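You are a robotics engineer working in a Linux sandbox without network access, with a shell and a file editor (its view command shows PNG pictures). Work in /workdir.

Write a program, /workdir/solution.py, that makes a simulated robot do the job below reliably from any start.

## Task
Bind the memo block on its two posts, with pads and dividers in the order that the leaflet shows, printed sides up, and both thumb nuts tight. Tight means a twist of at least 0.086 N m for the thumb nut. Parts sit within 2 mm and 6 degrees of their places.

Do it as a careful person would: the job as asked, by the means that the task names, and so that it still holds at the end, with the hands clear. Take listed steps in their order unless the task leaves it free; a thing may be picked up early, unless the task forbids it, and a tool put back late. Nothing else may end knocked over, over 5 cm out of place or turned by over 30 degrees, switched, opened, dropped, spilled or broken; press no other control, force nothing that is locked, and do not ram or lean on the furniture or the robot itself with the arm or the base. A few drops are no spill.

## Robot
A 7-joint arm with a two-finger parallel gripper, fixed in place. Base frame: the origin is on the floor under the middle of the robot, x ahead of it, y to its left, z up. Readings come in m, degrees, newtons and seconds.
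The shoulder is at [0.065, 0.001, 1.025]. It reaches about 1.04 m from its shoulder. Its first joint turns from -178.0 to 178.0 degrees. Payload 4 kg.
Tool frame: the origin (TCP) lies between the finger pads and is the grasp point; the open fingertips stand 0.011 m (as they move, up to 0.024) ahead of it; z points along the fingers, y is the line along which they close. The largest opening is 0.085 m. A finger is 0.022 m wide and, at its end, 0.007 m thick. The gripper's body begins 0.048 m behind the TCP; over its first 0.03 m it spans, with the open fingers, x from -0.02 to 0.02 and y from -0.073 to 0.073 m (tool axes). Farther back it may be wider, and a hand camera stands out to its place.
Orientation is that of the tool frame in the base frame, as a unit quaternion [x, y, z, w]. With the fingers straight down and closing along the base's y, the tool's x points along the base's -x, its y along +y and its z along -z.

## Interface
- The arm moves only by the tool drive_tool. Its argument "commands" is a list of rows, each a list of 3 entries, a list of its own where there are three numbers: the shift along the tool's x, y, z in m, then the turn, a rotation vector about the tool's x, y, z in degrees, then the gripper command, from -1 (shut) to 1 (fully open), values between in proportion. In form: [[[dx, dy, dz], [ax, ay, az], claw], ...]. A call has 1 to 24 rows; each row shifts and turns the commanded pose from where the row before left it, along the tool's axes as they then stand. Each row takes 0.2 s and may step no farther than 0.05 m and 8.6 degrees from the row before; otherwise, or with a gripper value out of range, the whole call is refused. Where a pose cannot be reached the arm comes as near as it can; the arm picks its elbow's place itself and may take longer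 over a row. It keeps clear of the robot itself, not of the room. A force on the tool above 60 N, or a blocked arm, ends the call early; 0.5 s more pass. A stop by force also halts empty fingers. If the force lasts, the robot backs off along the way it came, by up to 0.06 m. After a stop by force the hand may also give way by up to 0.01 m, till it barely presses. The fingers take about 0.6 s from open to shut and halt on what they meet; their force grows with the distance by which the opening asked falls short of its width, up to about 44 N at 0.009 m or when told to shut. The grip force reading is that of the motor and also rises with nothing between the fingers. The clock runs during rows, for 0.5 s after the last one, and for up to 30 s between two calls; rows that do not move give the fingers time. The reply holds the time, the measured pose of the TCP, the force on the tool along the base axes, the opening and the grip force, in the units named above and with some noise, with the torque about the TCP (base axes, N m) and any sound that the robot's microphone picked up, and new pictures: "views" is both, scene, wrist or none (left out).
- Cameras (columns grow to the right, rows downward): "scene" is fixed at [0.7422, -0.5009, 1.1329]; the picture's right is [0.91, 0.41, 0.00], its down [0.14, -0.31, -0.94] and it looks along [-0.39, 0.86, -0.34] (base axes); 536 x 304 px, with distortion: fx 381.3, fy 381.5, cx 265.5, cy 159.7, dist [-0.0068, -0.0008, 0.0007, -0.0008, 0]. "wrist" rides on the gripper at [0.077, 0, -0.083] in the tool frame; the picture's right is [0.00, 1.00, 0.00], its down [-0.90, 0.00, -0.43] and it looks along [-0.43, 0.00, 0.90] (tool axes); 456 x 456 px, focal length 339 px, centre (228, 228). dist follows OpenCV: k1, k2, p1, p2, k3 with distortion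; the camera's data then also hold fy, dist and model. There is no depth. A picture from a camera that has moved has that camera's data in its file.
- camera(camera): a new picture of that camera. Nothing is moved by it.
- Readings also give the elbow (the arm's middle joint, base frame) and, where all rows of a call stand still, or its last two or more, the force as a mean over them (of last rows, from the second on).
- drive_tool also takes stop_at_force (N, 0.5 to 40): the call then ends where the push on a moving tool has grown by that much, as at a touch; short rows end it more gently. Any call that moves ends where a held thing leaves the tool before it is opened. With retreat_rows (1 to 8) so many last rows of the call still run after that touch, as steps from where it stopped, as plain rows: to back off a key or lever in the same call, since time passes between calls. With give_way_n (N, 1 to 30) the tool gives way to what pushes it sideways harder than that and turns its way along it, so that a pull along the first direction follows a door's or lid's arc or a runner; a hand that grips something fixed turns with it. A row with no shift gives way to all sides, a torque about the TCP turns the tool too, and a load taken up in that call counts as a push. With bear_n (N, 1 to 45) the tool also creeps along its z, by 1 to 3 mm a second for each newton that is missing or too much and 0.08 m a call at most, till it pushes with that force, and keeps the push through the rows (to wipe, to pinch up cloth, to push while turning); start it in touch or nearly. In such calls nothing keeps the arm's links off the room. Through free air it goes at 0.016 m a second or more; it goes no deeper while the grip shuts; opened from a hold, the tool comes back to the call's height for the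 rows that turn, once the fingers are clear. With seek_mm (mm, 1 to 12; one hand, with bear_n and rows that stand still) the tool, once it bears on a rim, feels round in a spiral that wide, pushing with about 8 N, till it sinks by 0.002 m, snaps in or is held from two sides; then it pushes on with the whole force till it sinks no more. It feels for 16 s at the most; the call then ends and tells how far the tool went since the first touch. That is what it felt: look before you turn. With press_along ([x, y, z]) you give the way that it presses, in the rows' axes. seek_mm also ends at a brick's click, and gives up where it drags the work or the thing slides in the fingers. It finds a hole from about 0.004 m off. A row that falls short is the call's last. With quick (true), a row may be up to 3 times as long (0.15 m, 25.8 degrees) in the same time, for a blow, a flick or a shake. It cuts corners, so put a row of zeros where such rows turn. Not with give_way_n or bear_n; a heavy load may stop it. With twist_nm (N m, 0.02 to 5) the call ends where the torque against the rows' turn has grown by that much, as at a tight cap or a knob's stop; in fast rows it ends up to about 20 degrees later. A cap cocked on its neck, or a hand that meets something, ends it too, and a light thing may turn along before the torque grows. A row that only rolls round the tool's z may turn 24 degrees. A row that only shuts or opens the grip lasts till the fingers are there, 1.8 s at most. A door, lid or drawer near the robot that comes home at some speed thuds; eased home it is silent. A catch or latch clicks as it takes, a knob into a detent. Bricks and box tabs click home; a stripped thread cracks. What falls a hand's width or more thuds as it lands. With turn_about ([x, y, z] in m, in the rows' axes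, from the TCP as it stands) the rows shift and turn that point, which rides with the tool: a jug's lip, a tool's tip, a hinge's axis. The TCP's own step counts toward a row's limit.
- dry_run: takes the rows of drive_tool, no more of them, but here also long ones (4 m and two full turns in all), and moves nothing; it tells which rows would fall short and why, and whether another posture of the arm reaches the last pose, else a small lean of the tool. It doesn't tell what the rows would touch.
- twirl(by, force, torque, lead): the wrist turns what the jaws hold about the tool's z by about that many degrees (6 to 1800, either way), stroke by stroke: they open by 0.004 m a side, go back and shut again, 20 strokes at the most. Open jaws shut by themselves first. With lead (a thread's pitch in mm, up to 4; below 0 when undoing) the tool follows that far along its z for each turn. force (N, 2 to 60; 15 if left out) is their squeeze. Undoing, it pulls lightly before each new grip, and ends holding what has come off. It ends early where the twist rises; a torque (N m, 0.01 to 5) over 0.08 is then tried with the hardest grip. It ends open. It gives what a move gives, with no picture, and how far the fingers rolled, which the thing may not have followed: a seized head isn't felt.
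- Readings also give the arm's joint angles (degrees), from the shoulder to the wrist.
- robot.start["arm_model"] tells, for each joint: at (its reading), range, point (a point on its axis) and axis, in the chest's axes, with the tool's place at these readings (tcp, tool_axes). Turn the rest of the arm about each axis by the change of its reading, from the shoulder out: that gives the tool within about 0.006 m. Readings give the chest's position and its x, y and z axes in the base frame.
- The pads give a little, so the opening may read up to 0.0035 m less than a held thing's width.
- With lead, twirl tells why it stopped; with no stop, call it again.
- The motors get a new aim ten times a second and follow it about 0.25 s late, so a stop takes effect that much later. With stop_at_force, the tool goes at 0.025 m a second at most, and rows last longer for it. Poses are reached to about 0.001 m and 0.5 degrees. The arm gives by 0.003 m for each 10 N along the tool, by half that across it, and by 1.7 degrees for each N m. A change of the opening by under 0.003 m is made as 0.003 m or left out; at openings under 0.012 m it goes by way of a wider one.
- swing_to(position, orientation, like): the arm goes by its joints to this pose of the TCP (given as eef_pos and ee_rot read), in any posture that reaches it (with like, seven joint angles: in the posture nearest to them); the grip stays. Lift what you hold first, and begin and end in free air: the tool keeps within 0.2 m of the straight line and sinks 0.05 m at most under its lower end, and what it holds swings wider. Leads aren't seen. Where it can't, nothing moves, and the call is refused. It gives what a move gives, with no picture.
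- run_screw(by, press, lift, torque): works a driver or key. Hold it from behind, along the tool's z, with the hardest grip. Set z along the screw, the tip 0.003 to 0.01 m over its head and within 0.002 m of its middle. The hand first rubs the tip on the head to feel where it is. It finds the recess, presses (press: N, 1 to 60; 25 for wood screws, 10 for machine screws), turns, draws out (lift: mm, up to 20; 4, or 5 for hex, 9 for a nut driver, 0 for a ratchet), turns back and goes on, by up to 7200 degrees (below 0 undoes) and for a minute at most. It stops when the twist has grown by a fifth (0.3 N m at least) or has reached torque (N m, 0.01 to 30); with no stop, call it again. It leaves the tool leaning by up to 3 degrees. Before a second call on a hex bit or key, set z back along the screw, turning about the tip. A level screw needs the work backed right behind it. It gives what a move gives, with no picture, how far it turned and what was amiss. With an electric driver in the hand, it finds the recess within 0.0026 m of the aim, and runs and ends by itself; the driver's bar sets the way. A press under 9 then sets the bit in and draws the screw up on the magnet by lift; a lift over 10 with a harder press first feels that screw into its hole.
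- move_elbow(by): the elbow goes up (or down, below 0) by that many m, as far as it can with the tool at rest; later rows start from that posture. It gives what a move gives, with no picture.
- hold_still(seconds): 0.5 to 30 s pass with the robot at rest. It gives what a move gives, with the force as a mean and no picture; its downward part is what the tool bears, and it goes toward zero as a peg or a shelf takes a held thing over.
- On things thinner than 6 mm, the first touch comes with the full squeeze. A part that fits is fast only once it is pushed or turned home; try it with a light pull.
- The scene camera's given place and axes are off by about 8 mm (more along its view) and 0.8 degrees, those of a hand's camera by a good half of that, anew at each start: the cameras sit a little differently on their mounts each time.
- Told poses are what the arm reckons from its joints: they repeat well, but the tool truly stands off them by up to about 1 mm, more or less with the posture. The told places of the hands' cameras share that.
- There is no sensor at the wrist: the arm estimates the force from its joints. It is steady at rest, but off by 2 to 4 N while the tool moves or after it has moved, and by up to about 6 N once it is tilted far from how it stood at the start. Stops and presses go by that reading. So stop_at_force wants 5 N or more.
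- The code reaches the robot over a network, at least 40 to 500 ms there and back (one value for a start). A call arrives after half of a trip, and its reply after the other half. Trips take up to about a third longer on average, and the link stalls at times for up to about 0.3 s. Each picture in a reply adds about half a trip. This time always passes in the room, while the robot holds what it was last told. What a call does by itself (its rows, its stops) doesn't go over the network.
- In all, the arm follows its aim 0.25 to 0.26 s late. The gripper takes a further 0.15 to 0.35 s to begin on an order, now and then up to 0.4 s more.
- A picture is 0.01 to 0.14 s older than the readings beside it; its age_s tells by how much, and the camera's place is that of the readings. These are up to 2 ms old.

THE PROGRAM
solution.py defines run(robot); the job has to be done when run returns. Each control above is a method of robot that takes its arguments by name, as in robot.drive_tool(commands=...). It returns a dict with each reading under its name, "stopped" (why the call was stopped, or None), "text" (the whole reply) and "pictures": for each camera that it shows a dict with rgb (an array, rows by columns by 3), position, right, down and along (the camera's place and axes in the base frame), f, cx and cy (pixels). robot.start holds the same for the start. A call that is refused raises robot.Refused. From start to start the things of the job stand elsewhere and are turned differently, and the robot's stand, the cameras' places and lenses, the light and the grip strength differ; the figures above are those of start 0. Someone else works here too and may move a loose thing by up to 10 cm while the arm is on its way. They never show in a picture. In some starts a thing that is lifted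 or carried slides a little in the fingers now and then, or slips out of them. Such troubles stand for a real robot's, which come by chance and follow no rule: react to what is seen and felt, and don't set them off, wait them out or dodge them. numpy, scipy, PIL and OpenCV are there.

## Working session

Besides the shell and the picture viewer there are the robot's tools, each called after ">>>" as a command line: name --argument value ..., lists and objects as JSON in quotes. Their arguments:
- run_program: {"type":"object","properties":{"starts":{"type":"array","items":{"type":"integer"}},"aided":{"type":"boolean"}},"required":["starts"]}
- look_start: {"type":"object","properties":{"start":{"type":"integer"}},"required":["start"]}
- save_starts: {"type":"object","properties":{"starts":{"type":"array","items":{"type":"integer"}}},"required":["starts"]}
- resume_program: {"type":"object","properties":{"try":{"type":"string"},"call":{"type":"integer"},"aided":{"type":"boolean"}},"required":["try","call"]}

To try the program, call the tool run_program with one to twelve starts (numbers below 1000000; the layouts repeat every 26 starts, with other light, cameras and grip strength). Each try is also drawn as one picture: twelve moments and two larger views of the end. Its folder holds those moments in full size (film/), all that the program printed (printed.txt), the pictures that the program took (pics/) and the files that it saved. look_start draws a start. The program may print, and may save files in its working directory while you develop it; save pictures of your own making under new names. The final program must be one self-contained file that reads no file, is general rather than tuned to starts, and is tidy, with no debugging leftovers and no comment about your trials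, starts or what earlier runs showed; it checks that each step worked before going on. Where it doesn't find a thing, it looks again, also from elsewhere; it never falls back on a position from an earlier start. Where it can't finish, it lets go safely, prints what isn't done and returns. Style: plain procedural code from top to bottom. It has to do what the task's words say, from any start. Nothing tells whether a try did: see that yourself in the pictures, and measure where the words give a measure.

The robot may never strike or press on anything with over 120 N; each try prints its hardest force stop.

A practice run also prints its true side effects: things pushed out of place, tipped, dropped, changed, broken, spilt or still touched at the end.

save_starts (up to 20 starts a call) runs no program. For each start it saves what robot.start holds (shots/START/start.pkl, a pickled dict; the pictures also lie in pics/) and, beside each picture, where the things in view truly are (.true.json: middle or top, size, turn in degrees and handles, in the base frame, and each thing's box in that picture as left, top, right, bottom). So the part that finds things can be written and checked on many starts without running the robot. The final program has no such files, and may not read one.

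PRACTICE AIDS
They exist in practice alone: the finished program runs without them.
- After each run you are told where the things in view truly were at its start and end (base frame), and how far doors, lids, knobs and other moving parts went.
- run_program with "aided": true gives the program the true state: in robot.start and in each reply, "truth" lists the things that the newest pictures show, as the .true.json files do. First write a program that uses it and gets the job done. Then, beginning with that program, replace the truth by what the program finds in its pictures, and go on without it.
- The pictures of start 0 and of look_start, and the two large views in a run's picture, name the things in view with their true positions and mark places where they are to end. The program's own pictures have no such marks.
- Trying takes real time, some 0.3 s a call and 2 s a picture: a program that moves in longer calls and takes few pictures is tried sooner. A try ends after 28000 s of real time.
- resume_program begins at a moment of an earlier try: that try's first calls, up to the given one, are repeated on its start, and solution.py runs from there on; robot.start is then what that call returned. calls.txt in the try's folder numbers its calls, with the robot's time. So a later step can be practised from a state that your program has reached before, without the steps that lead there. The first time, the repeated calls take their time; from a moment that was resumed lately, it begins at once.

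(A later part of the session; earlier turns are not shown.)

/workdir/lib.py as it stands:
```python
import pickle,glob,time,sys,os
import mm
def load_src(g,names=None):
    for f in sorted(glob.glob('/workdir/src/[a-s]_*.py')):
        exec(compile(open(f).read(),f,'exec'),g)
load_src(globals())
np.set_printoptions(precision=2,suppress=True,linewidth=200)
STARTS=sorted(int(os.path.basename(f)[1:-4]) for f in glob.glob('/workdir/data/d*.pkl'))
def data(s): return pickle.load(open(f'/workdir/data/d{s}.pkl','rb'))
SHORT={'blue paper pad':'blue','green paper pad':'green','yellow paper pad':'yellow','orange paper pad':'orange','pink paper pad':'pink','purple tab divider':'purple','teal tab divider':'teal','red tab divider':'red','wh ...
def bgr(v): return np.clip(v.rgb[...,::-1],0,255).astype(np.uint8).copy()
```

```bash
cd /workdir; cat src/h_find.py src/i_scene.py
```

```text
# ---------------------------------------------------------------- finding things in pictures

def mosaic(views, points, layers, hiders=()):
    """What the views show at these points: the mean of each layer (a picture made from a view), and where any view reaches."""
    sums, weights = np.zeros((len(layers), *points.shape[:2]), np.float32), np.zeros(points.shape[:2], np.float32)
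    for view in views:
        pixels = project(view, points)
        weight = sample(clear_of(view, hiders), pixels)
        for total, layer in zip(sums, layers):
            total += weight * sample(layer(view), pixels)
        weights += weight
    return (*(sums / np.maximum(weights, 1e-3)), weights > 0.5)


def stencils(thing, yaw, step, margin):
    """The thing's face and a band around it, as they lie at this yaw."""
    points = grid([np.ceil((np.hypot(*thing.half) + margin) / step) * step] * 2, step) @ turn('z', yaw)
    outside = (abs(points[..., :2]) - thing.half).max(axis=2)
    if thing.name == 'nut':
        outside = np.linalg.norm(points, axis=2) - thing.half[0]
    face, band = outside < -step / 4, (outside > step) & (outside < margin)
    return (face / face.sum()).astype(np.float32), (band / band.sum()).astype(np.float32)


def search(thing, points, face_score, band_score, yaws=None):
    """Slides the thing's outline over a mosaic of points; gives the best score and its pose."""
    step = points[0, 1, 0] - points[0, 0, 0]
    if yaws is None:
        yaws = [0] if thing.name == 'nut' else np.arange(0, 180, min(5, np.degrees(3 * step / thing.half[0])))
    found = []
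    for yaw in yaws:
        face, band = stencils(thing, yaw, step, max(0.009, 4 * step))
        score = (cv2.filter2D(face_score, -1, face, borderType=cv2.BORDER_CONSTANT)
                 + cv2.filter2D(band_score, -1, band, borderType=cv2.BORDER_CONSTANT))
        at = np.unravel_index(np.argmax(score), score.shape)
        found.append((float(score[at]), pose(points[at], turn('z', yaw))))
    return max(found, key=lambda entry: entry[0])


def edge_matches(thing, T, view, own, clear, reach, with_bores):
    """Looks across the thing's outline for the nearest edges at which its colour ends."""
    rim = np.vstack([thing.rim, thing.bores]) if with_bores else thing.rim
    points, normals = rim[:, :3].copy(), rim[:, 3:]
    side_shows = np.sum(normals * (apply(inverse(T), view.camera[:3, 3]) - points), axis=1) > 0
    top = project(view, apply(T, points))
    points[side_shows, 2] -= thing.thick
    pixels = project(view, apply(T, points))
    along = unit(project(view, apply(T, points + np.cross(UP, normals) * MM)) - pixels)
    across = along[:, ::-1] * [-1, 1]
    offsets = np.arange(-reach - 3, reach + 3.1, 0.5)
    lines = pixels[:, None] + offsets[:, None] * across[:, None]
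    colours = sum(sample(view.rgb, lines + k * along[:, None]) for k in (-1, 0, 1)) / 3
    slope = np.linalg.norm(colours[:, 2:] - colours[:, :-2], axis=2)
    slope = np.pad(slope, ((0, 0), (1, 1)), mode='edge')
    inside = sample(own, lines)
    inner, outer = (inside[:, :-12] + inside[:, 2:-10]) / 2, np.minimum(inside[:, 12:], inside[:, 10:-2])
    peak = (slope[:, 6:-6] >= slope[:, 5:-7]) & (slope[:, 6:-6] >= slope[:, 7:-5])
    score = peak * slope[:, 6:-6] * (0.1 + inner) * (1.25 - outer) / (1 + (offsets[6:-6] / reach) ** 2)
    rows, at = np.arange(len(points)), np.argmax(score, axis=1)
    before, middle, after = (slope[rows, at + 6 + k] for k in (-1, 0, 1))
    offset = offsets[at + 6] + 0.25 * (before - after) / np.minimum(before - 2 * middle + after, -1e-6)
    visible = sample(clear, lines[:, [0, len(offsets) // 2, -1]]).min(axis=1) > 0.99
    good = visible & (score[rows, at] > 3) & (inner[rows, at] > 0.2)
    side = np.abs(np.sum((pixels - top) * across, axis=1))
    weight = np.minimum(score[rows, at] / 12, 1) / (1 + np.minimum(side, 2))
    target = np.sum(pixels * across, axis=1) + offset
    return Record(view=view, points=points[good], across=across[good], target=target[good], weight=weight[good],
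                  visible=visible.sum())


def fit(thing, T, views, hiders=(), slack=FREE, first_miss=0.008, with_bores=True):
    """Moves a pose till the thing's outline lies on the edges in the views; slack is how far it may be off, in its own axes.
    Gives the pose and the share of the outline in sight that lies on edges."""
    looks = [(view, odds_of(view, thing.colours), clear_of(view, hiders)) for view in views]
    step, share = np.zeros(6), 0.0
    for miss in (first_miss, first_miss / 2, first_miss / 4, 0, 0):
        matches = []
        for view, own, clear in looks:
            reach = np.clip(round(miss * view.f / np.linalg.norm(view.camera[:3, 3] - T[:3, 3])), 2, 30)
            matches.append(edge_matches(thing, nudged(T, step), view, own, clear, reach, with_bores and miss < 0.003))

        def errors(step):
            moved = nudged(T, step)
            return [np.sum(project(m.view, apply(moved, m.points)) * m.across, axis=1) - m.target for m in matches]

        weights = np.concatenate([m.weight for m in matches])
        if len(weights) < 8:
            return T, 0.0
        for _ in range(4):
            error = np.concatenate(errors(step))
            slopes = np.array([np.concatenate(errors(step + d)) - error for d in np.eye(6) * 1e-5]).T / 1e-5
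            trust = weights ** 2 / (1 + (error / (0.5 + 250 * miss)) ** 2)
            prior = np.diag(1 / np.square(slack))
            step = step - np.linalg.solve(slopes.T @ (trust[:, None] * slopes) + prior, slopes.T @ (trust * error) + prior @ step)
        share = np.sum(abs(np.concatenate(errors(step))) < 1.2) / max(sum(m.visible for m in matches), len(thing.rim) / 3)
    return nudged(T, step), float(share)


def half_turned(T):
    return T @ pose(np.zeros(3), turn('z', 180))


def hole_evidence(thing, T, views, hiders=()):
    """How clearly the holes, and the tab if there is one, show where this pose has them."""
    spots = np.array([np.vstack([hole + round_rim((0, 0), radius, 12, 1)[:, :3] for radius in (0.001, 0.006)]) for hole in thing.holes])
    level, own, seen = mosaic(views, apply(T, spots), [lambda v: np.log(v.rgb.sum(axis=2) + 20),
                                                       lambda v: odds_of(v, thing.colours)], hiders)
    contrast = np.abs(np.median(level[:, 12:], axis=1) - level[:, :12].mean(axis=1)).clip(0, 0.4)
    evidence = np.sum(contrast * own[:, 12:].mean(axis=1) * seen.all(axis=1))
    if thing.tab is not None:
        tab = grid((0.009, 0.002), 0.002) + [thing.tab, -thing.half[1] - 0.005, 0]
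        evidence += 0.4 * mosaic(views, apply(T, tab), [lambda v: odds_of(v, thing.colours)], hiders)[0].mean()
    return evidence


def face_share(thing, T, views, colours, hiders=()):
    """The share of the thing's face in sight that has these colours."""
    shows, seen = mosaic(views, apply(T, grid(thing.half * 0.72, thing.half[1] / 5)), [lambda v: odds_of(v, colours)], hiders)
    return float(shows[seen].mean()) if seen.mean() > 0.3 else 0.0


# ---------------------------------------------------------------- the scene

def table_bearing(picture):
    """The direction of the green table, from the scene camera's picture."""
    view = make_view(picture, FULL_GAP)
    red, blue, level = np.moveaxis(log_colours(view), 2, 0)
    points = grid((0.9, 0.9), 0.01) + TABLE_Z * UP
    green = sample(((red < -0.06) & (blue < -0.06) & (level > 3.5)).astype(np.float32), project(view, points)) > 0.5
    spots = points[green & (abs(np.linalg.norm(points[..., :2], axis=2) - 0.6) < 0.3)]
    return np.percentile(heading((spots - SHOULDER).T), [4, 96]).mean()


def find_leaflet(job, views, pairs):
    """The leaflet is the leaning plane with the most spots on it."""
    spots = np.vstack([places[abs(miss) < 1.5 * MM] for miss, places in (crossing(pair, job.mount) for pair in pairs)])
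    spots = spots[spots[:, 2] > job.table_z + 0.04]
    if len(spots) < 15:
        return False
    threes = spots[np.random.default_rng(0).integers(len(spots), size=(400, 3))]
    normals = unit(np.cross(threes[:, 1] - threes[:, 0], threes[:, 2] - threes[:, 0]))
    on_plane = abs(np.einsum('kij,kj->ki', spots - threes[:, :1], normals)) < 3 * MM
    spots = spots[on_plane[np.argmax(on_plane.sum(axis=1) * (abs(abs(normals[:, 2]) - 0.5) < 0.3))]]
    normal = np.linalg.svd(spots - spots.mean(axis=0), full_matrices=False)[2][2]
    normal *= np.sign(normal[2])
    across = unit(np.cross(UP, normal))
    plane, points = pose(spots.mean(axis=0), np.c_[across, np.cross(normal, across), normal]), grid((0.4, 0.32), 0.004)
    paper, seen = mosaic(views, apply(plane, points), [lambda v: odds_of(v, job.leaflet.colours)])
    score, T = search(job.leaflet, points, (paper - 0.3) * seen, -paper, yaws=[0])
    job.leaflet.pose, share = fit(job.leaflet, plane @ T, views, first_miss=0.012)
    return score > 0.1 and share > 0.4


def read_order(job, view):
    """The pads and dividers in the order of the leaflet's steps 2 to 10, each of which draws its part above the rest."""
    tints = log_colours(view)[..., :2].copy()
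    paper = np.median(sample(tints, project(view, apply(job.leaflet.pose, grid((0.07, 0.006), 0.002) + [0.1, 0.135, 0]))), axis=(0, 1))
    drawn = []
    for cell in range(1, 10):
        patch = grid((0.02, 0.004), 0.001) + [0.0804 * (cell % 5 - 2) + 0.001, 0.081 - 0.0875 * (cell // 5), 0]
        drawn.append(np.median(sample(tints, project(view, apply(job.leaflet.pose, patch))), axis=(0, 1)) - paper)
    names = [*PADS, *TAB_MIDDLES]
    known = np.array([np.subtract(COLOURS[name][2], COLOURS['white'][2])[:2] for name in names])
    misfit = np.linalg.norm(np.array(drawn)[:, None] - known, axis=2)
    return [names[k] for k in linear_sum_assignment(misfit ** 2)[1]]


def map_table(job, views):
    """Finds the green table and the two boards on it, and lays a grid over it and its surroundings."""
    points = grid((0.7, 0.7), 0.004) + SHOULDER * [1, 1, 0] + 0.55 * toward(job.bearing) + job.table_z * UP
    layers = [lambda v, c=c: odds_of(v, c) for c in ([LABELS.index('table')], [LABELS.index('grey')], SHEET_COLOURS)]
    green, grey, other, seen = mosaic(views, points, layers, [leaflet_box(job)])
    patches = cv2.morphologyEx((green > 0.6).astype(np.uint8), cv2.MORPH_OPEN, np.ones((3, 3)))
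    count, numbers, stats, _ = cv2.connectedComponentsWithStats(patches)
    large = np.isin(numbers, [k for k in range(1, count) if stats[k, cv2.CC_STAT_AREA] > 300])
    spots, open_to_boards = [points[large]], seen & (cv2.distanceTransform((~large).astype(np.uint8), cv2.DIST_L2, 5) < 75)
    job.boards = []
    for _ in range(2):
        board = make_thing('board', ['grey'], (0.286, 0.264, BOARD_HEIGHT))
        score, T = search(board, points + BOARD_HEIGHT * UP, (1.5 * grey + other - 0.5) * open_to_boards, 0.3 * green - grey)
        ways = [fit(board, T @ pose(np.zeros(3), turn('z', yaw)), views, [leaflet_box(job)], LEVEL, 0.012) for yaw in (0, 90)]
        board.pose, share = max(ways, key=lambda entry: entry[1])
        if score > 0.3 and share > 0.25:
            job.boards.append(board)
            spots.append(box_of(board, board.pose))
            open_to_boards &= (abs(apply(inverse(board.pose), points)[..., :2]) > board.half).any(axis=2)
    outline = cv2.convexHull(np.vstack(spots)[:, :2].astype(np.float32))[:, 0]
    middle, half = (outline.max(axis=0) + outline.min(axis=0)) / 2, np.ptp(outline, axis=0) / 2 + 0.1
    job.points = grid(np.ceil(half / 0.002) * 0.002, 0.002) + [*middle, 0]
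    job.on_table = cv2.fillConvexPoly(np.zeros(job.points.shape[:2], np.uint8),
                                      ((outline - job.points[0, 0, :2]) / 0.002).astype(np.int32), 1)
    beside = cv2.distanceTransform(1 - job.on_table, cv2.DIST_L2, 5) < 50
    job.near_table = np.maximum(job.on_table, 0.4 * beside).astype(np.float32)


def stack_height(job):
    return sum(part.thick for part in job.stack)


def leaflet_box(job):
    return apply(job.leaflet.pose, corners_of((-0.216, -0.156, -0.03), (0.216, 0.156, 0.004)))


def post_boxes(job):
    """Boxes around the posts and the nuts that are on them."""
    sizes = [(x, 0.014, 0.015) if x in job.nuts_on else (x, 0.0035, 0.001) for x in (-POST_X, POST_X)]
    return [apply(job.base.pose, corners_of((x - half, POST_Y - half, stack_height(job)), (x + half, POST_Y + half, POST_TOP + above)))
            for x, half, above in sizes]


def stack_boxes(job):
    box = corners_of((-0.062, -0.027, 0), (0.062, 0.029, stack_height(job) + MM))
    return post_boxes(job) + [apply(job.base.pose, box)] * bool(job.stack)


def scan(job, thing, views, height, hiders):
    """Where on the table the views show the thing best, as a score and a level pose. Other parts may cover some of it."""
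    points = job.points + height * UP
    others = [c for c in SHEET_COLOURS if c not in thing.colours]
    own, other, seen = mosaic(views, points, [lambda v: odds_of(v, thing.colours), lambda v: odds_of(v, others)], hiders)
    spots = cv2.erode(((own > 0.5) & (job.near_table > 0)).astype(np.uint8), np.ones((2, 2)))
    if spots.sum() < 20:
        return 0.0, None
    left, top, width, length = cv2.boundingRect(spots)
    area = np.s_[max(top - 40, 0):top + length + 40, max(left - 40, 0):left + width + 40]
    face = (1.5 * own + 0.65 * other - 0.5) * seen * job.near_table
    return search(thing, points[area], face[area], -2 * (own * job.near_table)[area])


def settle_pose(thing, T, views, hiders, slack, first_miss=0.008):
    """Fits a thing from a rough pose, and tells by its holes which way round it lies."""
    T, share = fit(thing, T, views, hiders, slack, first_miss, with_bores=False)
    if len(thing.holes):
        T = max((T, half_turned(T)), key=lambda way: hole_evidence(thing, way, views, hiders))
    return fit(thing, T, views, hiders, slack, 0.004)


def in_sight(thing, T, views, hiders=()):
    """The share of the thing's face that the views reach."""
    return mosaic(views, apply(T, grid(thing.half, thing.half[1] / 4)), [], hiders)[0].mean()


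def look_alikes(job, thing):
    """Boxes around the leaflet and the other things that share a colour with this one."""
    rivals = {'strip': ('yellow', 'cover', 'white', 'nut'), 'nut': ('yellow', 'orange', 'cover', 'white', 'strip', 'nut')}
    boxes = [box_of(other, other.pose) for other in job.loose
             if other is not thing and other.pose is not None and other.name in rivals.get(thing.name, ())]
    return [leaflet_box(job)] + [box + 0.003 * unit(box - box.mean(axis=0)) for box in boxes]


def slack_for(thing, slack):
    """The narrow strip shows too little of its roll for a fit to go by."""
    return (*slack[:3], 0.002, *slack[4:]) if thing.name == 'strip' else slack


def refresh(job, views):
    """Brings the poses of the loose things up to date. One that isn't where the views should show it has no pose."""
    for thing in job.loose:
        old, hidden = thing.pose, look_alikes(job, thing)
        if old is not None and old[2, 3] > job.table_z + BASE_HEIGHT + 0.002:
            hidden += post_boxes(job)
        elif thing.name in ('nut', 'strip', 'white', 'cover'):
            hidden += [box_of(job.base, job.base.pose)] + stack_boxes(job)
        score, T = scan(job, thing, views, job.table_z + 0.014 if old is None else old[2, 3], hidden)
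        expected = old is not None and in_sight(thing, old, views, hidden) > 0.6
        if score < (0.4 if thing.name == 'nut' else 0.12 if expected or old is None else 0.55):
            thing.pose = None if expected else old
            continue
        shows = face_share(thing, T, views, thing.colours, hidden) * in_sight(thing, T, views, hidden)
        tries = [(T, FREE if shows > (0.45 if thing.name == 'cover' else 0.65) else NEARLY_LEVEL)]
        if old is not None and np.linalg.norm(old[:2, 3] - T[:2, 3]) < 0.02:
            tries.append((old, FREE if tries[0][1] is FREE else NEARLY_LEVEL))
        fits = [settle_pose(thing, start, views, hidden, slack_for(thing, slack)) for start, slack in tries]
        thing.pose, thing.share = max(fits, key=lambda entry: entry[1])


def find_base(job, views, hiders=()):
    """Looks for the base anywhere in the views: by the topmost sheet on it, or else by its own outline and its posts."""
    hiders = [leaflet_box(job), *hiders]
    sheets = [part for part in job.stack if part.name != 'strip']
    lead = sheets[-1] if sheets else job.base
    height = sum(part.thick for part in sheets)
    score, T = scan(job, lead, views, job.table_z + BASE_HEIGHT + height, hiders)
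    if score < 0.3:
        return False
    T, share = settle_pose(lead, T, views, hiders, LEVEL)
    if sheets:
        job.base.pose = T @ pose((0, HOLE_Y - POST_Y, -height))
    else:
        posts = np.array([[(x, POST_Y, z) for z in np.linspace(0.015, POST_TOP, 12)] for x in (-POST_X, POST_X)])
        brass = [lambda view: odds_of(view, [LABELS.index(c) for c in ('brass', 'yellow', 'orange')])]
        job.base.pose = max((T, half_turned(T)), key=lambda way: mosaic(views, apply(way, posts), brass, hiders)[0].mean())
    return share > 0.4


def refit_base(job, views, hiders=()):
    """Fits the base exactly, and tells whether it stands where it was thought to."""
    T, share = fit(job.base, job.base.pose, views, [*hiders, *stack_boxes(job)], LEVEL, 0.004)
    there = share > 0.5 and np.linalg.norm(box_of(job.base, T) - box_of(job.base, job.base.pose), axis=1).max() < 0.006
    job.base.pose = T if there else job.base.pose
    return there
```

```bash
cd /workdir; cat src/j_plan.py
```

```text
# ---------------------------------------------------------------- keeping clear of things

def slabs_of(job, without=(), coarse=False):
    """The top faces of all that stands on the table, as (pose, half sizes). The fingertips may brush rigid things,
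    so these count a little lower than they are, and loose things a little higher."""
    slabs = [(job.leaflet.pose @ pose((0, 0, 0.008)), job.leaflet.half + 0.012),
             (pose(apply(job.leaflet.pose, (0, 0.15, 0)), turn('z', heading(job.leaflet.pose[:3, 0]))) @ pose((0, 0.03, 0.01)), (0.222, 0.04))]
    for board in job.boards:
        slabs.append((shifted(board.pose, -MM * UP), board.half + 1.5 * MM))
        slabs += [(board.pose @ pose((x, y, RAIL_HEIGHT - 0.5 * MM)), (0.004, 0.026)) for x, y in RAILS]
        slabs += [(board.pose @ pose((x, y, RAIL_HEIGHT - 0.5 * MM)), (0.004, 0.004)) for x, y in PINS]
    top = POST_TOP + 0.008 * bool(job.nuts_on)
    slabs.append((job.base.pose @ pose((0, 0, top * coarse)), job.base.half + 3 * MM))
    slabs.append((job.base.pose @ pose((0, -0.002, stack_height(job))), (0.061, 0.03)))
    slabs += [(job.base.pose @ pose((x, POST_Y, top)), [0.014 if x in job.nuts_on else 0.006] * 2) for x in (-POST_X, POST_X)]
    for thing in job.loose:
        if thing.pose is not None and not any(thing is other for other in without):
            slabs.append((thing.pose @ pose((0, 0, 0.8 * MM)), thing.half + 1.5 * MM))
            if thing.tab is not None:
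                slabs.append((thing.pose @ pose((thing.tab, -0.03, 0.8 * MM)), (0.0135, 0.0055)))
    return slabs


def headroom(job, slabs, points):
    """How high each point is above whatever lies under it."""
    room = points[..., 2] - job.table_z + MM
    low, high = points.reshape(-1, 3).min(axis=0), points.reshape(-1, 3).max(axis=0)
    for T, half in slabs:
        if np.linalg.norm((np.clip(T[:3, 3], low, high) - T[:3, 3])[:2]) < np.hypot(*half):
            local = apply(inverse(T), points)
            height = local[..., 2] / T[2, 2]
            over = (abs(local[..., 0] - height * T[2, 0]) < half[0]) & (abs(local[..., 1] - height * T[2, 1]) < half[1])
            room = np.where(over, np.minimum(room, height), room)
    return room


def fingertip_points(*gaps):
    return np.array([(x, side * (gap / 2 + y), tip_ahead(gap)) for gap in gaps for side in (-1, 1)
                     for x in np.linspace(-0.011, 0.011, 7) for y in (0, 0.007)])


def hand_points(gap):
    """Points on the fingers above their tips, the gripper's body, the camera and the wrist."""
    boxes = finger_boxes(gap)
    boxes = boxes[1:3] + boxes[4:] + [corners_of((-0.02, -0.073, -0.078), (0.02, 0.073, -0.048)),
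                                      corners_of((0.04, -0.04, -0.115), (0.1, 0.04, -0.075))]
    edges = [(a + b) / 2 for box in boxes for i, a in enumerate(box) for b in box[i:] if np.sum(a != b) < 2]
    return np.vstack([edges] + [round_rim((0, 0), 0.052, 8, 1)[:, :3] - back * UP for back in np.arange(0.1, 0.36, 0.05)])


def load_points(job):
    """Points on the hand and on what it holds, in the tool's axes."""
    points = [fingertip_points(job.gap), hand_points(job.gap)]
    if job.held is not None:
        points.append(apply(job.grip, grid(job.held.half, 0.02 if job.held.half[1] > 0.02 else 0.007).reshape(-1, 3) - job.held.thick * UP))
    return np.vstack(points)


def least_room(job, slabs, poses, points):
    return headroom(job, slabs, np.array([apply(T, points) for T in poses])).min()


def drawn_in(job, T, height, share):
    """The pose at another height, and this share of the way to an upright pose in the clear middle of the table."""
    middle = SHOULDER + 0.42 * toward(job.bearing)
    lean = Rotation.from_matrix(T[:3, :3] @ fingers_down(yaw_of(T)).T).as_rotvec()
    position = T[:3, 3] + share * (middle - T[:3, 3])
    axes = Rotation.from_rotvec(lean * min(1, max(1 - share, 0.27 / (np.linalg.norm(lean) + 1e-9)))).as_matrix()
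    return pose((*position[:2], height), axes @ fingers_down(yaw_of(T)))


def route(job, start, goal):
    """The shortest low way from start to goal that the arm can follow with the hand and its load clear of everything."""
    slabs, points = slabs_of(job, coarse=True), load_points(job)
    needed = min(0.012, least_room(job, slabs, (start, goal), points) - MM)
    lowest = min(start[2, 3], goal[2, 3])
    ways = [(rise + 0.25 * max(shares) + 0.05 * sum(shares), rise, shares) for rise in (0, 0.025, 0.05, 0.08, 0.12, 0.18, 0.25)
            for shares in ((0, 0), (0.25, 0.25), (0.5, 0), (0, 0.5), (0.6, 0.6), (1, 0), (0, 1), (1, 1))]
    for _, rise, shares in sorted(ways):
        stops = [drawn_in(job, T, max(T[2, 3], lowest + rise), share) for T, share in zip((start, goal), shares)]
        close = through(start, *stops, goal, step=0.015)
        if all(reachable(T, 0.006) for T in close[3:]) and least_room(job, slabs, close, points) > needed:
            return through(start, *stops, goal)
    return None


def travel(job, goal, gap=None):
    """Goes to a pose in free air. Where the arm doesn't get there, it rises and goes by its joints."""
    job.gap = job.gap if gap is None else gap
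    path = route(job, job.aim, goal)
    if path is not None and follow(job, path):
        return True
    if job.held is not None and not holding(job):
        return False
    high = job.table_z + 0.27
    move(job, shifted(job.aim, 0.03 * UP), drawn_in(job, job.aim, high, 0.7))
    swing(job, drawn_in(job, goal, high, 0.7))
    path = route(job, job.aim, goal)
    return path is not None and follow(job, path)


def aimed_at(point, axes, distance):
    """The pose from which the camera has the point at that distance, a little above the middle of its picture."""
    sight = axes @ CAMERA_AXES @ unit(np.array([0, -0.17, 1]))
    return pose(point - distance * sight - axes @ CAMERA_AT, axes)


def viewpoint(job, point, distance):
    """A pose within reach and clear of things from which to look down on the point."""
    slabs, points, near_yaw = slabs_of(job, coarse=True), load_points(job), wrap(yaw_of(job.aim) - bearing(point))
    yaws = sorted((0, -25, 25, -50, 50), key=lambda yaw: abs(yaw - near_yaw))
    poses = [aimed_at(point, fingers_down(bearing(point) + yaw, lean), distance + further)
             for further in (0, 0.05, 0.1) for lean in (15, 25, 35, 5, 45) for yaw in yaws]
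    return next((T for T in poses if reachable(T, -0.01) and least_room(job, slabs, [T], points) > 0.02), None)


# ---------------------------------------------------------------- choosing grasps and places

def seat_of(job, thing):
    """Where the thing's top face lies once it is on its posts."""
    if thing.name == 'nut':
        free_post = next(x for x in (-POST_X, POST_X) if x not in job.nuts_on)
        return job.base.pose @ pose((free_post, POST_Y, stack_height(job) + thing.thick))
    return job.base.pose @ pose((0, POST_Y - thing.holes[0, 1], stack_height(job) + thing.thick))


def placing_pose(job, thing, grip):
    """The tool's pose that holds the thing just above its posts, or None if the arm can't take it with this grip."""
    seat = shifted(seat_of(job, thing), (POST_TOP - stack_height(job) + HOVER) * UP)
    if thing.name == 'nut':
        axes = fingers_down(bearing(seat[:3, 3]) + NUT_ROLL)
        return pose(seat[:3, 3] - axes @ grip[:3, 3], axes) if angle_between(grip[:3, 2], -UP) < 8 else None
    poses = [T @ inverse(grip) for T in [seat] + [half_turned(seat)] * (thing.name == 'strip')]
    leaflet, points = slabs_of(job)[:2], hand_points(0.06)
    return min((T for T in poses if reachable(T, -0.01) and abs(roll_of(T)) < MAX_ROLL - 5
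                and least_room(job, leaflet, [shifted(T, -0.04 * UP)], points) > 0.005), key=lambda T: abs(roll_of(T)), default=None)


def plan_grasps(job, thing, without=()):
    """All the ways to take the thing across its width, best first. A leaning fingertip bites even on a thin edge."""
    is_nut, width = thing.name == 'nut', 2 * thing.half[1]
    slabs = slabs_of(job, [thing, *without])
    tips, hand = fingertip_points(width + OPEN_BY, width + OPEN_BY / 2, width), hand_points(width + OPEN_BY)
    wanted = 0.0095 if is_nut else 0.0055
    shifts = np.array([0.0]) if is_nut else np.arange(-0.048, 0.049, 0.004)
    plans = []
    for spin in range(0, 360, 15 if is_nut else 180):
        frame = thing.pose @ pose(np.zeros(3), turn('z', spin))
        for lean in (0, 15, 25, 35, 45) if is_nut else (14, 22, 30, 38, 46, 54):
            axes = fingers_down(0, lean)
            bite = axes @ (-0.011, 0, tip_ahead(width))
            first = frame @ pose(-bite * UP - (axes @ (0, 0, 0.016) if is_nut else bite + (0.005, 0, 0)) * (1, 0, 0), axes)
            moves = shifts[:, None, None] * frame[:3, 0] - wanted * frame[:3, 2]
            lack = np.maximum(-headroom(job, slabs, apply(first, tips) + moves).min(axis=1),
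                              0.003 - headroom(job, slabs, apply(first, hand) + moves).min(axis=1))
            for shift, depth in zip(shifts, wanted - np.maximum(lack, 0) * frame[2, 2]):
                T = shifted(first, shift * frame[:3, 0] - depth * frame[:3, 2])
                on_tab = thing.tab is not None and abs(shift + 0.002 - thing.tab * np.cos(np.radians(spin))) < 0.024
                if depth < (0.005 if is_nut else 0.0013) or on_tab or not (reachable(T) and reachable(shifted(T, 0.03 * frame[:3, 2]))):
                    continue
                cost = abs(shift) / 0.03 + lean / 20 + max(0, wanted - 0.0015 - depth) / MM + max(0, abs(roll_of(T)) - 125) / 20
                plans.append(Record(tool=T, depth=depth, cost=cost + abs(roll_of(T)) / 300, spin=spin, lean=lean, shift=shift))
    return sorted(plans, key=lambda plan: plan.cost)


def best_grasp(job, thing, to_bind):
    """The best grasp; for a thing that is to go on its posts, one that allows this without setting it down on the way."""
    best, level = None, angle_between(thing.pose[:3, 2], UP) < 1
    for plan in plan_grasps(job, thing):
        if best is not None and plan.cost > best.cost:
            break
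        plan.cost += sum(2.0 for spin, shift in thing.failed if spin == plan.spin and abs(shift - plan.shift) < 0.012)
        plan.direct = to_bind and (level or thing.name != 'nut')
        placing = placing_pose(job, thing, inverse(plan.tool) @ thing.pose) if plan.direct else None
        plan.direct = placing is not None
        plan.cost += max(0, abs(roll_of(placing)) - 125) / 20 if plan.direct else 4.0 * to_bind
        best = plan if best is None or plan.cost < best.cost else best
    return best


def lying_on(job, thing, views):
    """The loose things that lie on this one, as their heights and the colours where they overlap show."""
    found = []
    face = apply(thing.pose, grid(thing.half - MM, 0.002).reshape(-1, 3))
    if thing.tab is not None:
        face = np.vstack([face, apply(thing.pose, grid((0.011, 0.003), 0.002).reshape(-1, 3) + (thing.tab, -0.03, 0))])
    for other in job.loose:
        if other is thing or other.pose is None:
            continue
        local = apply(inverse(other.pose), face)
        under = (abs(local[:, :2]) < other.half - MM).all(axis=1)
        if other.name == 'nut':
            under &= np.linalg.norm(local[:, :2], axis=1) < other.half[0] - MM
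        if under.sum() > 2:
            theirs, own, _ = mosaic(views, face[None, under], [lambda v, t=t: odds_of(v, t.colours) for t in (other, thing)])
            if np.mean(theirs - own) + np.clip(-local[under, 2].mean() / 0.004, -0.7, 0.7) > 0:
                found.append(other)
    return found


def parking_pose(job, thing):
    """A pose of the tool that lays the held thing on a flat, free place, with room for the fingers."""
    points = job.points[::2, ::2]
    ground = -headroom(job, slabs_of(job), points) + MM
    levels = [job.table_z] + [board.pose[2, 3] for board in job.boards]
    radius, places = np.linalg.norm((points - SHOULDER)[..., :2], axis=2), []
    crowded = cv2.distanceTransform((ground < job.table_z + 0.02).astype(np.uint8), cv2.DIST_L2, 5) * 0.004
    needs = Record(name='space', half=np.maximum(thing.half + (0.008, 0.016), 0.03))
    for yaw in range(0, 180, 15):
        face = stencils(needs, yaw, 0.004, 0.009)[0]
        for level in levels:
            flat = (abs(ground - level) < 0.2 * MM) & (job.on_table[::2, ::2] > 0)
            fits = (cv2.filter2D(flat.astype(np.float32), -1, face, borderType=cv2.BORDER_CONSTANT) > 0.9995) & (abs(radius - 0.5) < 0.17)
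            cost = np.linalg.norm((points - job.aim[:3, 3])[..., :2], axis=2) + abs(radius - 0.5) + 3 * np.maximum(0.08 - crowded, 0)
            for at in np.argwhere(fits[::2, ::2]) * 2:
                places += [(cost[tuple(at)], (*points[tuple(at)][:2], level + thing.thick), way) for way in (yaw, yaw + 180)]
    now = heading((job.aim @ job.grip)[:3, 0])
    slabs, hand = slabs_of(job), hand_points(FULL_GAP)
    for _, position, yaw in sorted(places, key=lambda place: place[0] + abs(wrap(place[2] - now)) / 900):
        T = pose(position, turn('z', yaw)) @ inverse(job.grip)
        if reachable(T, -0.01) and reachable(shifted(T, 0.04 * UP)) and abs(roll_of(T)) < 140 and least_room(job, slabs, [T], hand) > 0.004:
            return T
    return None
```

```bash
cd /workdir; cat src/k_steps.py; cat src/z_debug.py; cat dbg.py
```

```text
# ---------------------------------------------------------------- looking around

def look(job):
    """A picture from the hand camera, once the arm has come to rest."""
    follow(job, [job.aim], views='wrist')
    view = make_view(job.reading['pictures']['wrist'], job.reading['finger_gap'])
    view.camera = nudged(view.told, job.mount)
    if job.green is not None:
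        label_view(view, job.green)
    return view


def look_at(job, point, distance=0.21):
    goal = viewpoint(job, point, distance)
    if goal is not None:
        travel(job, goal)
    return look(job)


def high_pose(direction, lean, radius=0.46, height=0.48):
    axes = fingers_down(direction, lean)
    return pose(SHOULDER * [1, 1, 0] + radius * toward(direction) + (TABLE_Z + height) * UP - axes @ CAMERA_AT, axes)


def survey(job, directions=(-40, -20, 0, 20, 40), **placing):
    """Pictures of the whole table from high above it."""
    if bearing(job.aim[:3, 3]) > job.bearing:
        directions = directions[::-1]
    views = []
    for direction in directions:
        goal = high_pose(job.bearing + direction, **{'lean': 40, **placing})
        (move if job.aim[2, 3] > TABLE_Z + 0.3 else travel)(job, goal)
        views.append(look(job))
    return views


def calibrate_at_base(job, pairs):
    """Finds the camera's mount and the table's height exactly, from three views of the base and a touch on its top."""
    middle, views = job.base.pose[:3, 3], []
    for yaw in (-110, 0, 110):
        travel(job, pose(middle + 0.11 * UP, fingers_down(bearing(middle) + yaw)))
        views.append(look(job))
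    if not find_base(job, views):
        return False
    top = grid(job.base.half, 0.035).reshape(-1, 3)
    fits = [fit(job.base, job.base.pose, [view], post_boxes(job), (0.02, 0.02, 0.02, 0.003, 0.003, 0.1)) for view in views]
    if min(share for _, share in fits) < 0.6 or np.ptp([T[:3, 3] for T, _ in fits], axis=0).max() > 0.025:
        return False
    pixels = [project(view, apply(T, top)) for view, (T, _) in zip(views, fits)]
    level_pairs = [Record(a=views[i], b=views[i - 1], at_a=pixels[i], at_b=pixels[i - 1]) for i in range(3)]
    axes = fingers_down(bearing(middle) + 30, 14)
    corner = np.array([-0.011, 0, tip_ahead(0.01)])
    on_top = pose(apply(job.base.pose, (0, -0.012, 0)) - axes @ corner, axes)
    travel(job, shifted(on_top, 0.06 * UP), gap=0.012)
    move(job, shifted(on_top, 0.015 * UP))
    touched = feel_toward(job, shifted(on_top, -0.008 * UP), 5.0) > 2 * MM
    level = apply(job.tool, corner)[2]
    move(job, shifted(on_top, 0.06 * UP))
    if not touched or abs(level - TABLE_Z - BASE_HEIGHT) > 0.006:
        return False
    job.table_z, job.mount = level - BASE_HEIGHT, fit_mount(pairs, level_pairs, level)
    for view in views:
        view.camera = nudged(view.told, job.mount)
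    return find_base(job, views)


def take_stock(job):
    """Finds the leaflet, the boards, the base and the loose things, and reads the order. Tells whether that has worked."""
    move(job, shifted(job.aim, max(TABLE_Z + 0.33 - job.aim[2, 3], 0) * UP), gap=FULL_GAP)
    swing(job, high_pose(job.bearing + np.copysign(40, bearing(job.aim[:3, 3]) - job.bearing), 40))
    views = survey(job)
    move(job, high_pose(job.bearing, 64, radius=0.42))
    views.append(look(job))
    job.green, pairs = table_colour(views[:5]), shared_spots(views)
    job.mount = fit_mount(pairs)
    for view in views:
        view.camera = nudged(view.told, job.mount)
        label_view(view, job.green)
    if not find_leaflet(job, views, pairs):
        return False
    map_table(job, views[:5])
    if not (find_base(job, views[:5]) and calibrate_at_base(job, pairs)):
        return False
    for view in views:
        view.camera = nudged(view.told, job.mount)
    find_leaflet(job, views, pairs)
    map_table(job, views[:5])
    refresh(job, views[:5])
    job.order = read_order(job, views[5]) + ['cover', 'strip']
    return True


def look_for(job, thing):
    """Looks for a thing that has gone from its place: near there, on the memo block, and then all over the table."""
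    if thing.last_seen is not None:
        refresh(job, [look_at(job, np.array([*thing.last_seen[:2], job.table_z]), 0.33)])
    if thing.pose is None:
        view = look_at(job, job.base.pose[:3, 3], 0.26)
        for height in np.linspace(stack_height(job), POST_TOP, 3) + thing.thick:
            if thing.pose is None:
                thing.pose = job.base.pose @ pose((0, 0, height))
                refresh(job, [view])
    if thing.pose is None:
        refresh(job, survey(job))
    if thing.pose is None:
        refresh(job, survey(job, (-52, -30, -10, 10, 30, 52), lean=30, radius=0.53, height=0.44))
    return thing.pose is not None


def held_box(job, view):
    return [] if job.held is None else [box_of(job.held, view.tool @ job.grip @ pose((0, 0, 0.002))) + side * 0.003 * view.tool[:3, axis]
                                        for side in (-1, 1) for axis in (0, 1)]


def look_for_base(job):
    """Looks for the base, which isn't where it was, from higher up and to both sides of what the hand holds."""
    for distance, aside in ((0.3, 0.09), (0.3, -0.09), (0.42, 0.16), (0.42, -0.16)):
        middle = job.base.pose[:3, 3]
        view = look_at(job, middle + aside * toward(bearing(middle) + 90), distance)
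        if find_base(job, [view], held_box(job, view)):
            return True
    return False


# ---------------------------------------------------------------- picking up and setting down

def refit_held(job, view):
    """Fits the held thing in the fingers. Tells how far it has shifted there, or None if it isn't seen."""
    thing, expected = job.held, view.tool @ job.grip
    slack = (0.02, 0.002, 0.002, 0.002, 0.004, 0.001) if thing.name == 'nut' else slack_for(thing, FREE)
    for first_miss in (0.004, 0.012):
        T, share = fit(thing, expected, [view], (), slack, first_miss)
        if share > 0.55:
            job.grip = inverse(view.tool) @ T
            return np.linalg.norm(box_of(thing, T) - box_of(thing, expected), axis=1).max()
    return None


def let_go(job):
    """Opens the fingers, lifts the hand clear, and counts what it held as loose again."""
    thing, place = job.held, job.tool @ job.grip
    kept = holding(job)
    set_gap(job, 2 * thing.half[1] + OPEN_BY)
    job.held, thing.pose, thing.last_seen = None, place if kept else None, place[:3, 3]
    job.loose = sorted([*job.loose, thing], key=lambda other: (other.name == 'nut', other.name == 'strip'))
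    move(job, shifted(job.aim, 0.012 * UP), shifted(job.aim, max(0.035, job.base.pose[2, 3] + 0.035 - job.aim[2, 3]) * UP), step=0.015)


def set_down(job):
    """Lays the held thing on a free place."""
    goal = parking_pose(job, job.held) if holding(job) else None
    if goal is not None and travel(job, shifted(goal, 0.025 * UP)) and holding(job):
        refit_held(job, look(job))
        room = least_room(job, slabs_of(job), [job.aim], load_points(job))
        feel_toward(job, shifted(job.aim, -(room - 1.5 * MM) * UP))
    elif holding(job):
        feel_toward(job, shifted(job.aim, -least_room(job, slabs_of(job), [job.aim], load_points(job)) * UP))
    let_go(job)


def clear_away(job, things, depth):
    for other in things[:1]:
        if depth < 3 and pick_up(job, other, False, depth + 1):
            set_down(job)


def pick_up(job, thing, to_bind, depth=0):
    """One try at taking the thing; it may instead have to be looked for, or another thing be moved out of its way."""
    if thing.pose is None and not look_for(job, thing):
        return False
    thing.last_seen = thing.pose[:3, 3]
    views = [look_at(job, thing.pose[:3, 3])]
    refresh(job, views)
    if thing.pose is None or np.linalg.norm(thing.pose[:3, 3] - thing.last_seen) > 0.03:
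        return False
    above = lying_on(job, thing, views)
    plan = None if above else best_grasp(job, thing, to_bind)
    if plan is None:
        beside = [other for other in job.loose if not above and other is not thing and other.pose is not None
                  and np.linalg.norm(other.pose[:3, 3] - thing.pose[:3, 3]) < 0.14 and plan_grasps(job, thing, [other])]
        clear_away(job, above + beside, depth)
        if not above + beside:
            drag_nearer(job, thing)
        return False

    width, before = 2 * thing.half[1], thing.pose
    if not travel(job, shifted(plan.tool, 0.03 * before[:3, 2]), gap=width + OPEN_BY):
        return False
    views.append(look(job))
    refresh(job, views[1:])
    if thing.pose is None or np.linalg.norm(thing.pose[:2, 3] - before[:2, 3]) > 0.004:
        return False
    thing.pose = fit(thing, thing.pose, views, look_alikes(job, thing), slack_for(thing, FREE), 0.003)[0]
    if thing.name == 'nut' and angle_between(thing.pose[:3, 2], UP) < 8:
        thing.pose = fit(thing, pose(thing.pose[:3, 3]), views, look_alikes(job, thing), (0.02, 0.02, 0.02, 1e-4, 1e-4, 1e-4), 0.003)[0]
    plan = best_grasp(job, thing, to_bind)
    if plan is None or lying_on(job, thing, views):
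        return False
    up = thing.pose[:3, 2]
    if not travel(job, shifted(plan.tool, 0.03 * up)):
        return False
    settle_at(job, shifted(plan.tool, (plan.depth + 0.004) * up), 0.5 * MM)
    bias = job.aim[:3, 3] - job.tool[:3, 3]
    short = feel_toward(job, shifted(plan.tool, bias - min(len(thing.failed), 2) * 0.5 * MM * up))
    job.held, job.grip, job.direct = thing, inverse(job.tool) @ thing.pose, plan.direct
    job.loose = [other for other in job.loose if other is not thing]
    if short < plan.depth - MM:
        set_gap(job, width - SQUEEZE_BY)
        if holding(job):
            move(job, shifted(job.aim, 0.008 * up), shifted(job.aim, 0.008 * up + 0.024 * UP), step=0.008)
    if holding(job) and refit_held(job, look(job)) is not None and holding(job):
        return True
    thing.failed.append((plan.spin, plan.shift))
    set_down(job)
    return False


def drag_nearer(job, thing):
    print('no grasp', thing.name)


# ---------------------------------------------------------------- binding

def hover_over_posts(job):
    """Brings the held thing to just above its posts, after a look at the base from beside it."""
    thing = job.held
    for _ in range(4):
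        goal = placing_pose(job, thing, job.grip)
        if goal is None:
            return False
        middle, across = job.base.pose[:3, 3], unit(goal[:3, 1] * (1, 1, 0))
        sight = aimed_at(middle, goal[:3, :3], 0.19)[:3, 3] * (1, 1, 0) + (goal[2, 3] + 0.012) * UP
        sides = [pose(sight + side * (thing.half[1] * 1.6 + 0.03) * across, goal[:3, :3]) for side in (-1, 1)]
        slabs, points = slabs_of(job, coarse=True), load_points(job)
        sides.sort(key=lambda T: (not (reachable(T) and least_room(job, slabs, [T], points) > 0.008), np.linalg.norm(T[:2, 3])))
        if not (travel(job, sides[0]) and holding(job)):
            return False
        view = look(job)
        if refit_held(job, view) is None:
            return False
        if not refit_base(job, [view], held_box(job, view)):
            if not (find_base(job, [view], held_box(job, view)) or look_for_base(job)):
                return False
            continue
        for _ in range(3):
            goal = placing_pose(job, thing, job.grip)
            if goal is None or not (move(job, shifted(goal, 0.004 * UP)) and holding(job)):
                return False
            settle_at(job, goal)
            slid = refit_held(job, look(job))
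            if slid is None or not holding(job):
                return False
            if slid < 0.7 * MM:
                return True
    return False


def is_seated(job, part):
    """Looks at a part that has been let go on the posts. Tells whether its holes are on them, and how far it sits too high."""
    seat, view = seat_of(job, part), look_at(job, job.base.pose[:3, 3] + stack_height(job) * UP, 0.19)
    refit_base(job, [view], [box_of(part, seat)])
    seat = seat_of(job, part)
    fits = [fit(part, T, [view], post_boxes(job), slack_for(part, FREE), with_bores=False) for T in (seat, shifted(seat, 0.006 * UP))]
    part.pose, share = max(fits, key=lambda entry: entry[1])
    off = apply(part.pose, part.holes) - apply(seat, part.holes)
    shows = face_share(part, part.pose, [view], part.colours, post_boxes(job))
    on_posts = share > 0.5 and shows > 0.4 and np.linalg.norm(off[:, :2], axis=1).max() < 2 * MM
    return on_posts, (box_of(part, part.pose) - box_of(part, seat))[:, 2].max()


def press_down(job, part):
    """Presses a part that hangs on the posts down onto the stack, with the shut fingers between the posts."""
    spot = apply(job.base.pose, (0, POST_Y, stack_height(job) + part.thick))
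    yaws = heading(job.base.pose[:3, 0]) + np.array([-90, 90])
    goal = pose(spot + tip_ahead(0) * UP, fingers_down(min(yaws, key=lambda yaw: abs(wrap(yaw - bearing(spot))))))
    above = shifted(goal, (POST_TOP - stack_height(job) + 0.012) * UP)
    travel(job, above, gap=0.012)
    feel_toward(job, shifted(goal, -MM * UP), 10.0)
    move(job, above, step=0.02)


def thread_on(job):
    """Lowers the held part over both posts and lets it go. Tells whether it then lies on the stack."""
    part = job.held
    for _ in range(3):
        if not hover_over_posts(job):
            break
        hover, seat = job.aim, seat_of(job, part)
        lowest = apply(job.tool, load_points(job))[:, 2].min()
        down = lowest - (seat[2, 3] - part.thick) - MM
        entered = feel_toward(job, shifted(hover, -min(HOVER + 0.005, down) * UP), 8.0) < 1.2 * MM
        slid = refit_held(job, look(job))
        if entered and slid is not None and slid < 2 * MM:
            move(job, shifted(hover, -down * UP), step=0.005, stop_at_force=14.0)
            let_go(job)
            on_posts, too_high = is_seated(job, part)
            if on_posts and too_high > 2.5 * MM:
                press_down(job, part)
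                on_posts, too_high = is_seated(job, part)
            return on_posts and too_high < 4 * MM
        move(job, shifted(hover, 0.01 * UP), step=0.01)
    set_down(job)
    return False


def screw_on(job):
    """Sets the held nut on the free post and turns it down tight. Tells whether it is tight and sits on the strip."""
    nut = job.held
    if not hover_over_posts(job):
        set_down(job)
        return False
    hover = job.aim
    if feel_toward(job, shifted(hover, -(HOVER + 0.005) * UP)) > 0.004:
        follow(job, [job.aim] * 2, bear_n=8.0, seek_mm=4.0)
    tight = False
    for _ in range(6):
        note(job, job.robot.twirl(by=1800, force=15, torque=NUT_TWIST, lead=THREAD_LEAD))
        tight = 'torque' in (job.reading['stopped'] or '')
        if job.reading['stopped']:
            break
    job.held, job.gap = None, job.reading['finger_gap']
    move(job, shifted(job.aim, 0.04 * UP), step=0.01)
    seat = seat_of(job, nut)
    view = look_at(job, seat[:3, 3], 0.17)
    T, share = fit(nut, seat, [view], (), (0.003, 0.003, 0.003, 1e-4, 1e-4, 1e-4), 0.003)
    return tight


def bind(job, thing):
    """Puts one part or nut on, with as many tries as it takes within reason."""
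    for _ in range(14):
        if not pick_up(job, thing, True):
            continue
        if not job.direct:
            set_down(job)
        elif thing.name == 'nut':
            if screw_on(job):
                job.nuts_on.append(next(x for x in (-POST_X, POST_X) if x not in job.nuts_on))
                return True
        elif thread_on(job):
            job.loose = [other for other in job.loose if other is not thing]
            job.stack.append(thing)
            return True
    return False


def run(robot):
    parts, nuts = make_parts(), [make_nut(), make_nut()]
    job = Record(robot=robot, gap=FULL_GAP, mount=np.zeros(6), green=None, table_z=TABLE_Z, held=None, stack=[], nuts_on=[],
                 loose=[*parts.values(), *nuts], bearing=table_bearing(robot.start['pictures']['scene']),
                 leaflet=make_thing('leaflet', ['white', 'grey'], (0.42, 0.3, 0.001)),
                 base=make_thing('base', ['grey', 'white', 'cream'], (0.14, 0.074, BASE_HEIGHT)))
    note(job, robot.start)
    if not any(take_stock(job) for _ in range(3)):
        print('Not done: the leaflet or the base was not found.')
        return
    things = [parts[name] for name in job.order] + nuts
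    for done, thing in enumerate(things):
        if not bind(job, thing):
            print('Not done:', ', '.join(rest.name for rest in things[done:]))
            break
    travel(job, high_pose(job.bearing, 20), gap=FULL_GAP)


# ==== dev only
import pickle as _pk, copy as _cp, time as _tm, traceback as _tb
np.set_printoptions(precision=2,suppress=True,linewidth=220)
_LOG=[]; _J=[None]; _SN=[]; _NV=[0]; _DEPTH=[0]
def _p(*a):
    j=_J[0]; _LOG.append(('%5.0f v%-3d '%(j.reading['clock'],_NV[0]) if j is not None and hasattr(j,'reading') else '')+' '*_DEPTH[0]+' '.join(str(x) for x in a))
def _ps(T): return 'None' if T is None else '(%.1f %.1f %.1f y%.1f t%.1f)'%(*(T[:3,3]*1000),heading(T[:3,0]),angle_between(T[:3,2],UP*np.sign(T[2,2])))
def _fm(x):
    if isinstance(x,np.ndarray) and x.shape==(4,4): return _ps(x)
    if isinstance(x,Record) and hasattr(x,'name'): return x.name
    if isinstance(x,Record) and hasattr(x,'cost'): return 'plan(spin%d lean%d shift%.0f depth%.1f cost%.1f roll%.0f %s)'%(x.spin,x.lean,x.shift*1000,x.depth*1000,x.cost,roll_of(x.tool),'direct' if getattr(x,'direct',0) else 'INDIRECT')
    if isinstance(x,Record): return ''
    if isinstance(x,(float,np.floating)): return '%.2fm'%(x*1000) if abs(x)<0.1 else '%.2f'%x
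    if isinstance(x,list) and x and isinstance(x[0],np.ndarray): return ''
    if isinstance(x,(list,tuple)): return '['+' '.join(_fm(y) for y in x[:4])+']'
    if isinstance(x,np.ndarray): return ''
    return str(x)
def _snap(tag):
    j=_J[0]; _SN.append((tag,_NV[0],_cp.deepcopy({k:v for k,v in vars(j).items() if k not in('robot','reading','points','on_table','near_table')})))
def _wrap(name,pre=False,post=None,snap=False):
    f=globals()[name]
    def g(*a,**k):
        if a and isinstance(a[0],Record) and hasattr(a[0],'robot'): _J[0]=a[0]
        if snap: _snap(name+' '+' '.join(_fm(x) for x in a[1:2]))
        if pre: _p(name,*[_fm(x) for x in a[1:]]); _DEPTH[0]+=1
        try: r=f(*a,**k)
        finally: _DEPTH[0]-=pre
        e=post(r,*a) if post else ''
        if e is not None: _p(name,*([] if pre else [_fm(x) for x in a[1:2]]),'->',_fm(r),e)
        return r
    globals()[name]=g
_GAPS=[]
def _look(r,*a): _NV[0]+=1; _GAPS.append(r.gap)
def _st(j): return 'gap%.1f F%.0f'%(j.reading['finger_gap']*1000,j.reading['grip_force'])
_wrap('look',post=_look)
for _n in('take_stock','look_for','look_for_base','set_down','hover_over_posts','press_down','thread_on','screw_on','drag_nearer','swing'): _wrap(_n,True,snap=True)
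_wrap('pick_up',True,snap=True,post=lambda r,j,*a:_st(j))
_wrap('calibrate_at_base',post=lambda r,j,*a:'mount %s %s table %.1f base %s'%(j.mount[:3]*1000,np.degrees(j.mount[3:]),j.table_z*1000,_ps(j.base.pose)))
_wrap('best_grasp',snap=True,post=lambda r,j,t,*a:_ps(t.pose)+' sh%.2f'%getattr(t,'share',0))
_wrap('lying_on',post=lambda r,*a:'' if r else None)
_wrap('feel_toward',post=lambda r,j,*a:str(j.reading['stopped'] or '')[:40])
_wrap('refit_held',snap=True,post=lambda r,j,*a:_ps(j.grip)+' '+_st(j))
_wrap('refit_base',snap=True,post=lambda r,j,*a:_ps(j.base.pose))
_wrap('find_base',post=lambda r,j,*a:_ps(j.base.pose))
_wrap('is_seated',snap=True,post=lambda r,j,p:'off %s'%((apply(p.pose,p.holes)-apply(seat_of(j,p),p.holes)).ravel()*1000))
_wrap('route',post=lambda r,j,a,b:None if r is not None else 'NO ROUTE to '+_ps(b))
_wrap('follow',post=lambda r,j,path,*a:None if r or 'grown' in str(j.reading['stopped']) else 'SHORT %s want %s at %s %s'%(str(j.reading['stopped'])[:90],_ps(path[-1]),_ps(j.tool),j.reading['joint angles']))
_wrap('parking_pose')
_wrap('read_order',post=lambda r,*a:'' if r!='blue purple green teal yellow red orange white pink'.split() else None)
_run=run
def run(robot):
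    t0=_tm.process_time(); tw=robot.twirl
    class R:
        def __getattr__(s,n): return getattr(robot,n)
        def twirl(s,**k):
            r=tw(**k); _p('twirl',k,r['stopped'],'z%.1f'%(r['eef_pos'][2]*1000),r['text'][:330].replace('\n',' | ')); return r
    try: _run(R())
    except Exception: _p(_tb.format_exc()); print(_tb.format_exc()[-500:])
    j=_J[0]; open('log.txt','w').write('\n'.join(_LOG)+'\n')
    _pk.dump(dict(snaps=_SN,gaps=_GAPS,fixed={k:getattr(j,k,None) for k in('on_table','near_table')},origin=j.points[0,0] if hasattr(j,'points') else None),open('snaps.pkl','wb'))
    print('stack',len(j.stack),'nuts',len(j.nuts_on),'views',_NV[0],'cpu',round(_tm.process_time()-t0))
from lib import *
import json,copy
class Run:
    def __init__(s,d):
        s.d=sorted(glob.glob(f'/workdir/runs/*{d}'))[-1]; s.S=pickle.load(open(s.d+'/snaps.pkl','rb')); s.pics=sorted(glob.glob(s.d+'/pics/*_wrist.png'),key=lambda f:int(os.path.basename(f).split('_')[0]))
        s.pics=[p for p in s.pics if not os.path.basename(p).startswith('000')]
    def job(s,n,tag=''):
        c=[x for x in s.S['snaps'] if x[1]==n and x[0].startswith(tag)] or [x for x in s.S['snaps'] if x[1]<=n and x[0].startswith(tag)][-1:]
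        j=Record(**copy.deepcopy(c[0][2]),**s.S['fixed']); h,w=j.on_table.shape
        j.points=np.dstack([*np.meshgrid(np.arange(w)*0.002,np.arange(h)*0.002),np.zeros((h,w))])+s.S['origin']; return j
    def view(s,n,j):
        f=s.pics[n-1]; p=json.load(open(f[:-4]+'.json')); p=p.get('camera',p) if isinstance(p.get('camera'),dict) else p; p['rgb']=cv2.imread(f)[...,::-1]
        g=s.S['gaps'][n-1] if 'gaps' in s.S else (2*j.held.half[1] if j.held else j.gap)
        v=make_view(p,g); v.camera=nudged(v.told,j.mount); label_view(v,j.green); return v
def get(j,name): return [t for t in j.loose+j.stack+([j.held] if j.held else []) if t.name==name][0]
def dots(im,uv,c,k=1,r=5):
    for q in uv: cv2.circle(im,tuple(np.round(((q+.5)*k-.5)*8).astype(int).clip(-9999,99999).tolist()),r,c,-1,cv2.LINE_AA,3)
def overlay(v,things,hiders=(),k=1,matches=True):
    im=cv2.resize(bgr(v),None,fx=k,fy=k,interpolation=cv2.INTER_CUBIC); cl=clear_of(v,hiders)
    if len(hiders): im[cv2.resize(cl,None,fx=k,fy=k)<0.5]//=2
    for p,T in things:
        if T is None: continue
        dots(im,project(v,apply(T,np.vstack([p.rim,p.bores])[:,:3])),(0,255,255),k,4)
        if matches:
            m=edge_matches(p,T,v,odds_of(v,p.colours),cl,3,True); uv=project(v,apply(T,m.points)); e=m.target-np.sum(uv*m.across,1)
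            q=uv+m.across*e[:,None]; dots(im,q[abs(e)<1.2],(0,255,0),k,7); dots(im,q[abs(e)>=1.2],(0,0,255),k,7)
    return im
def scene(v,j,k=1): return overlay(v,[(t,t.pose) for t in j.loose],k=k,matches=False)
```

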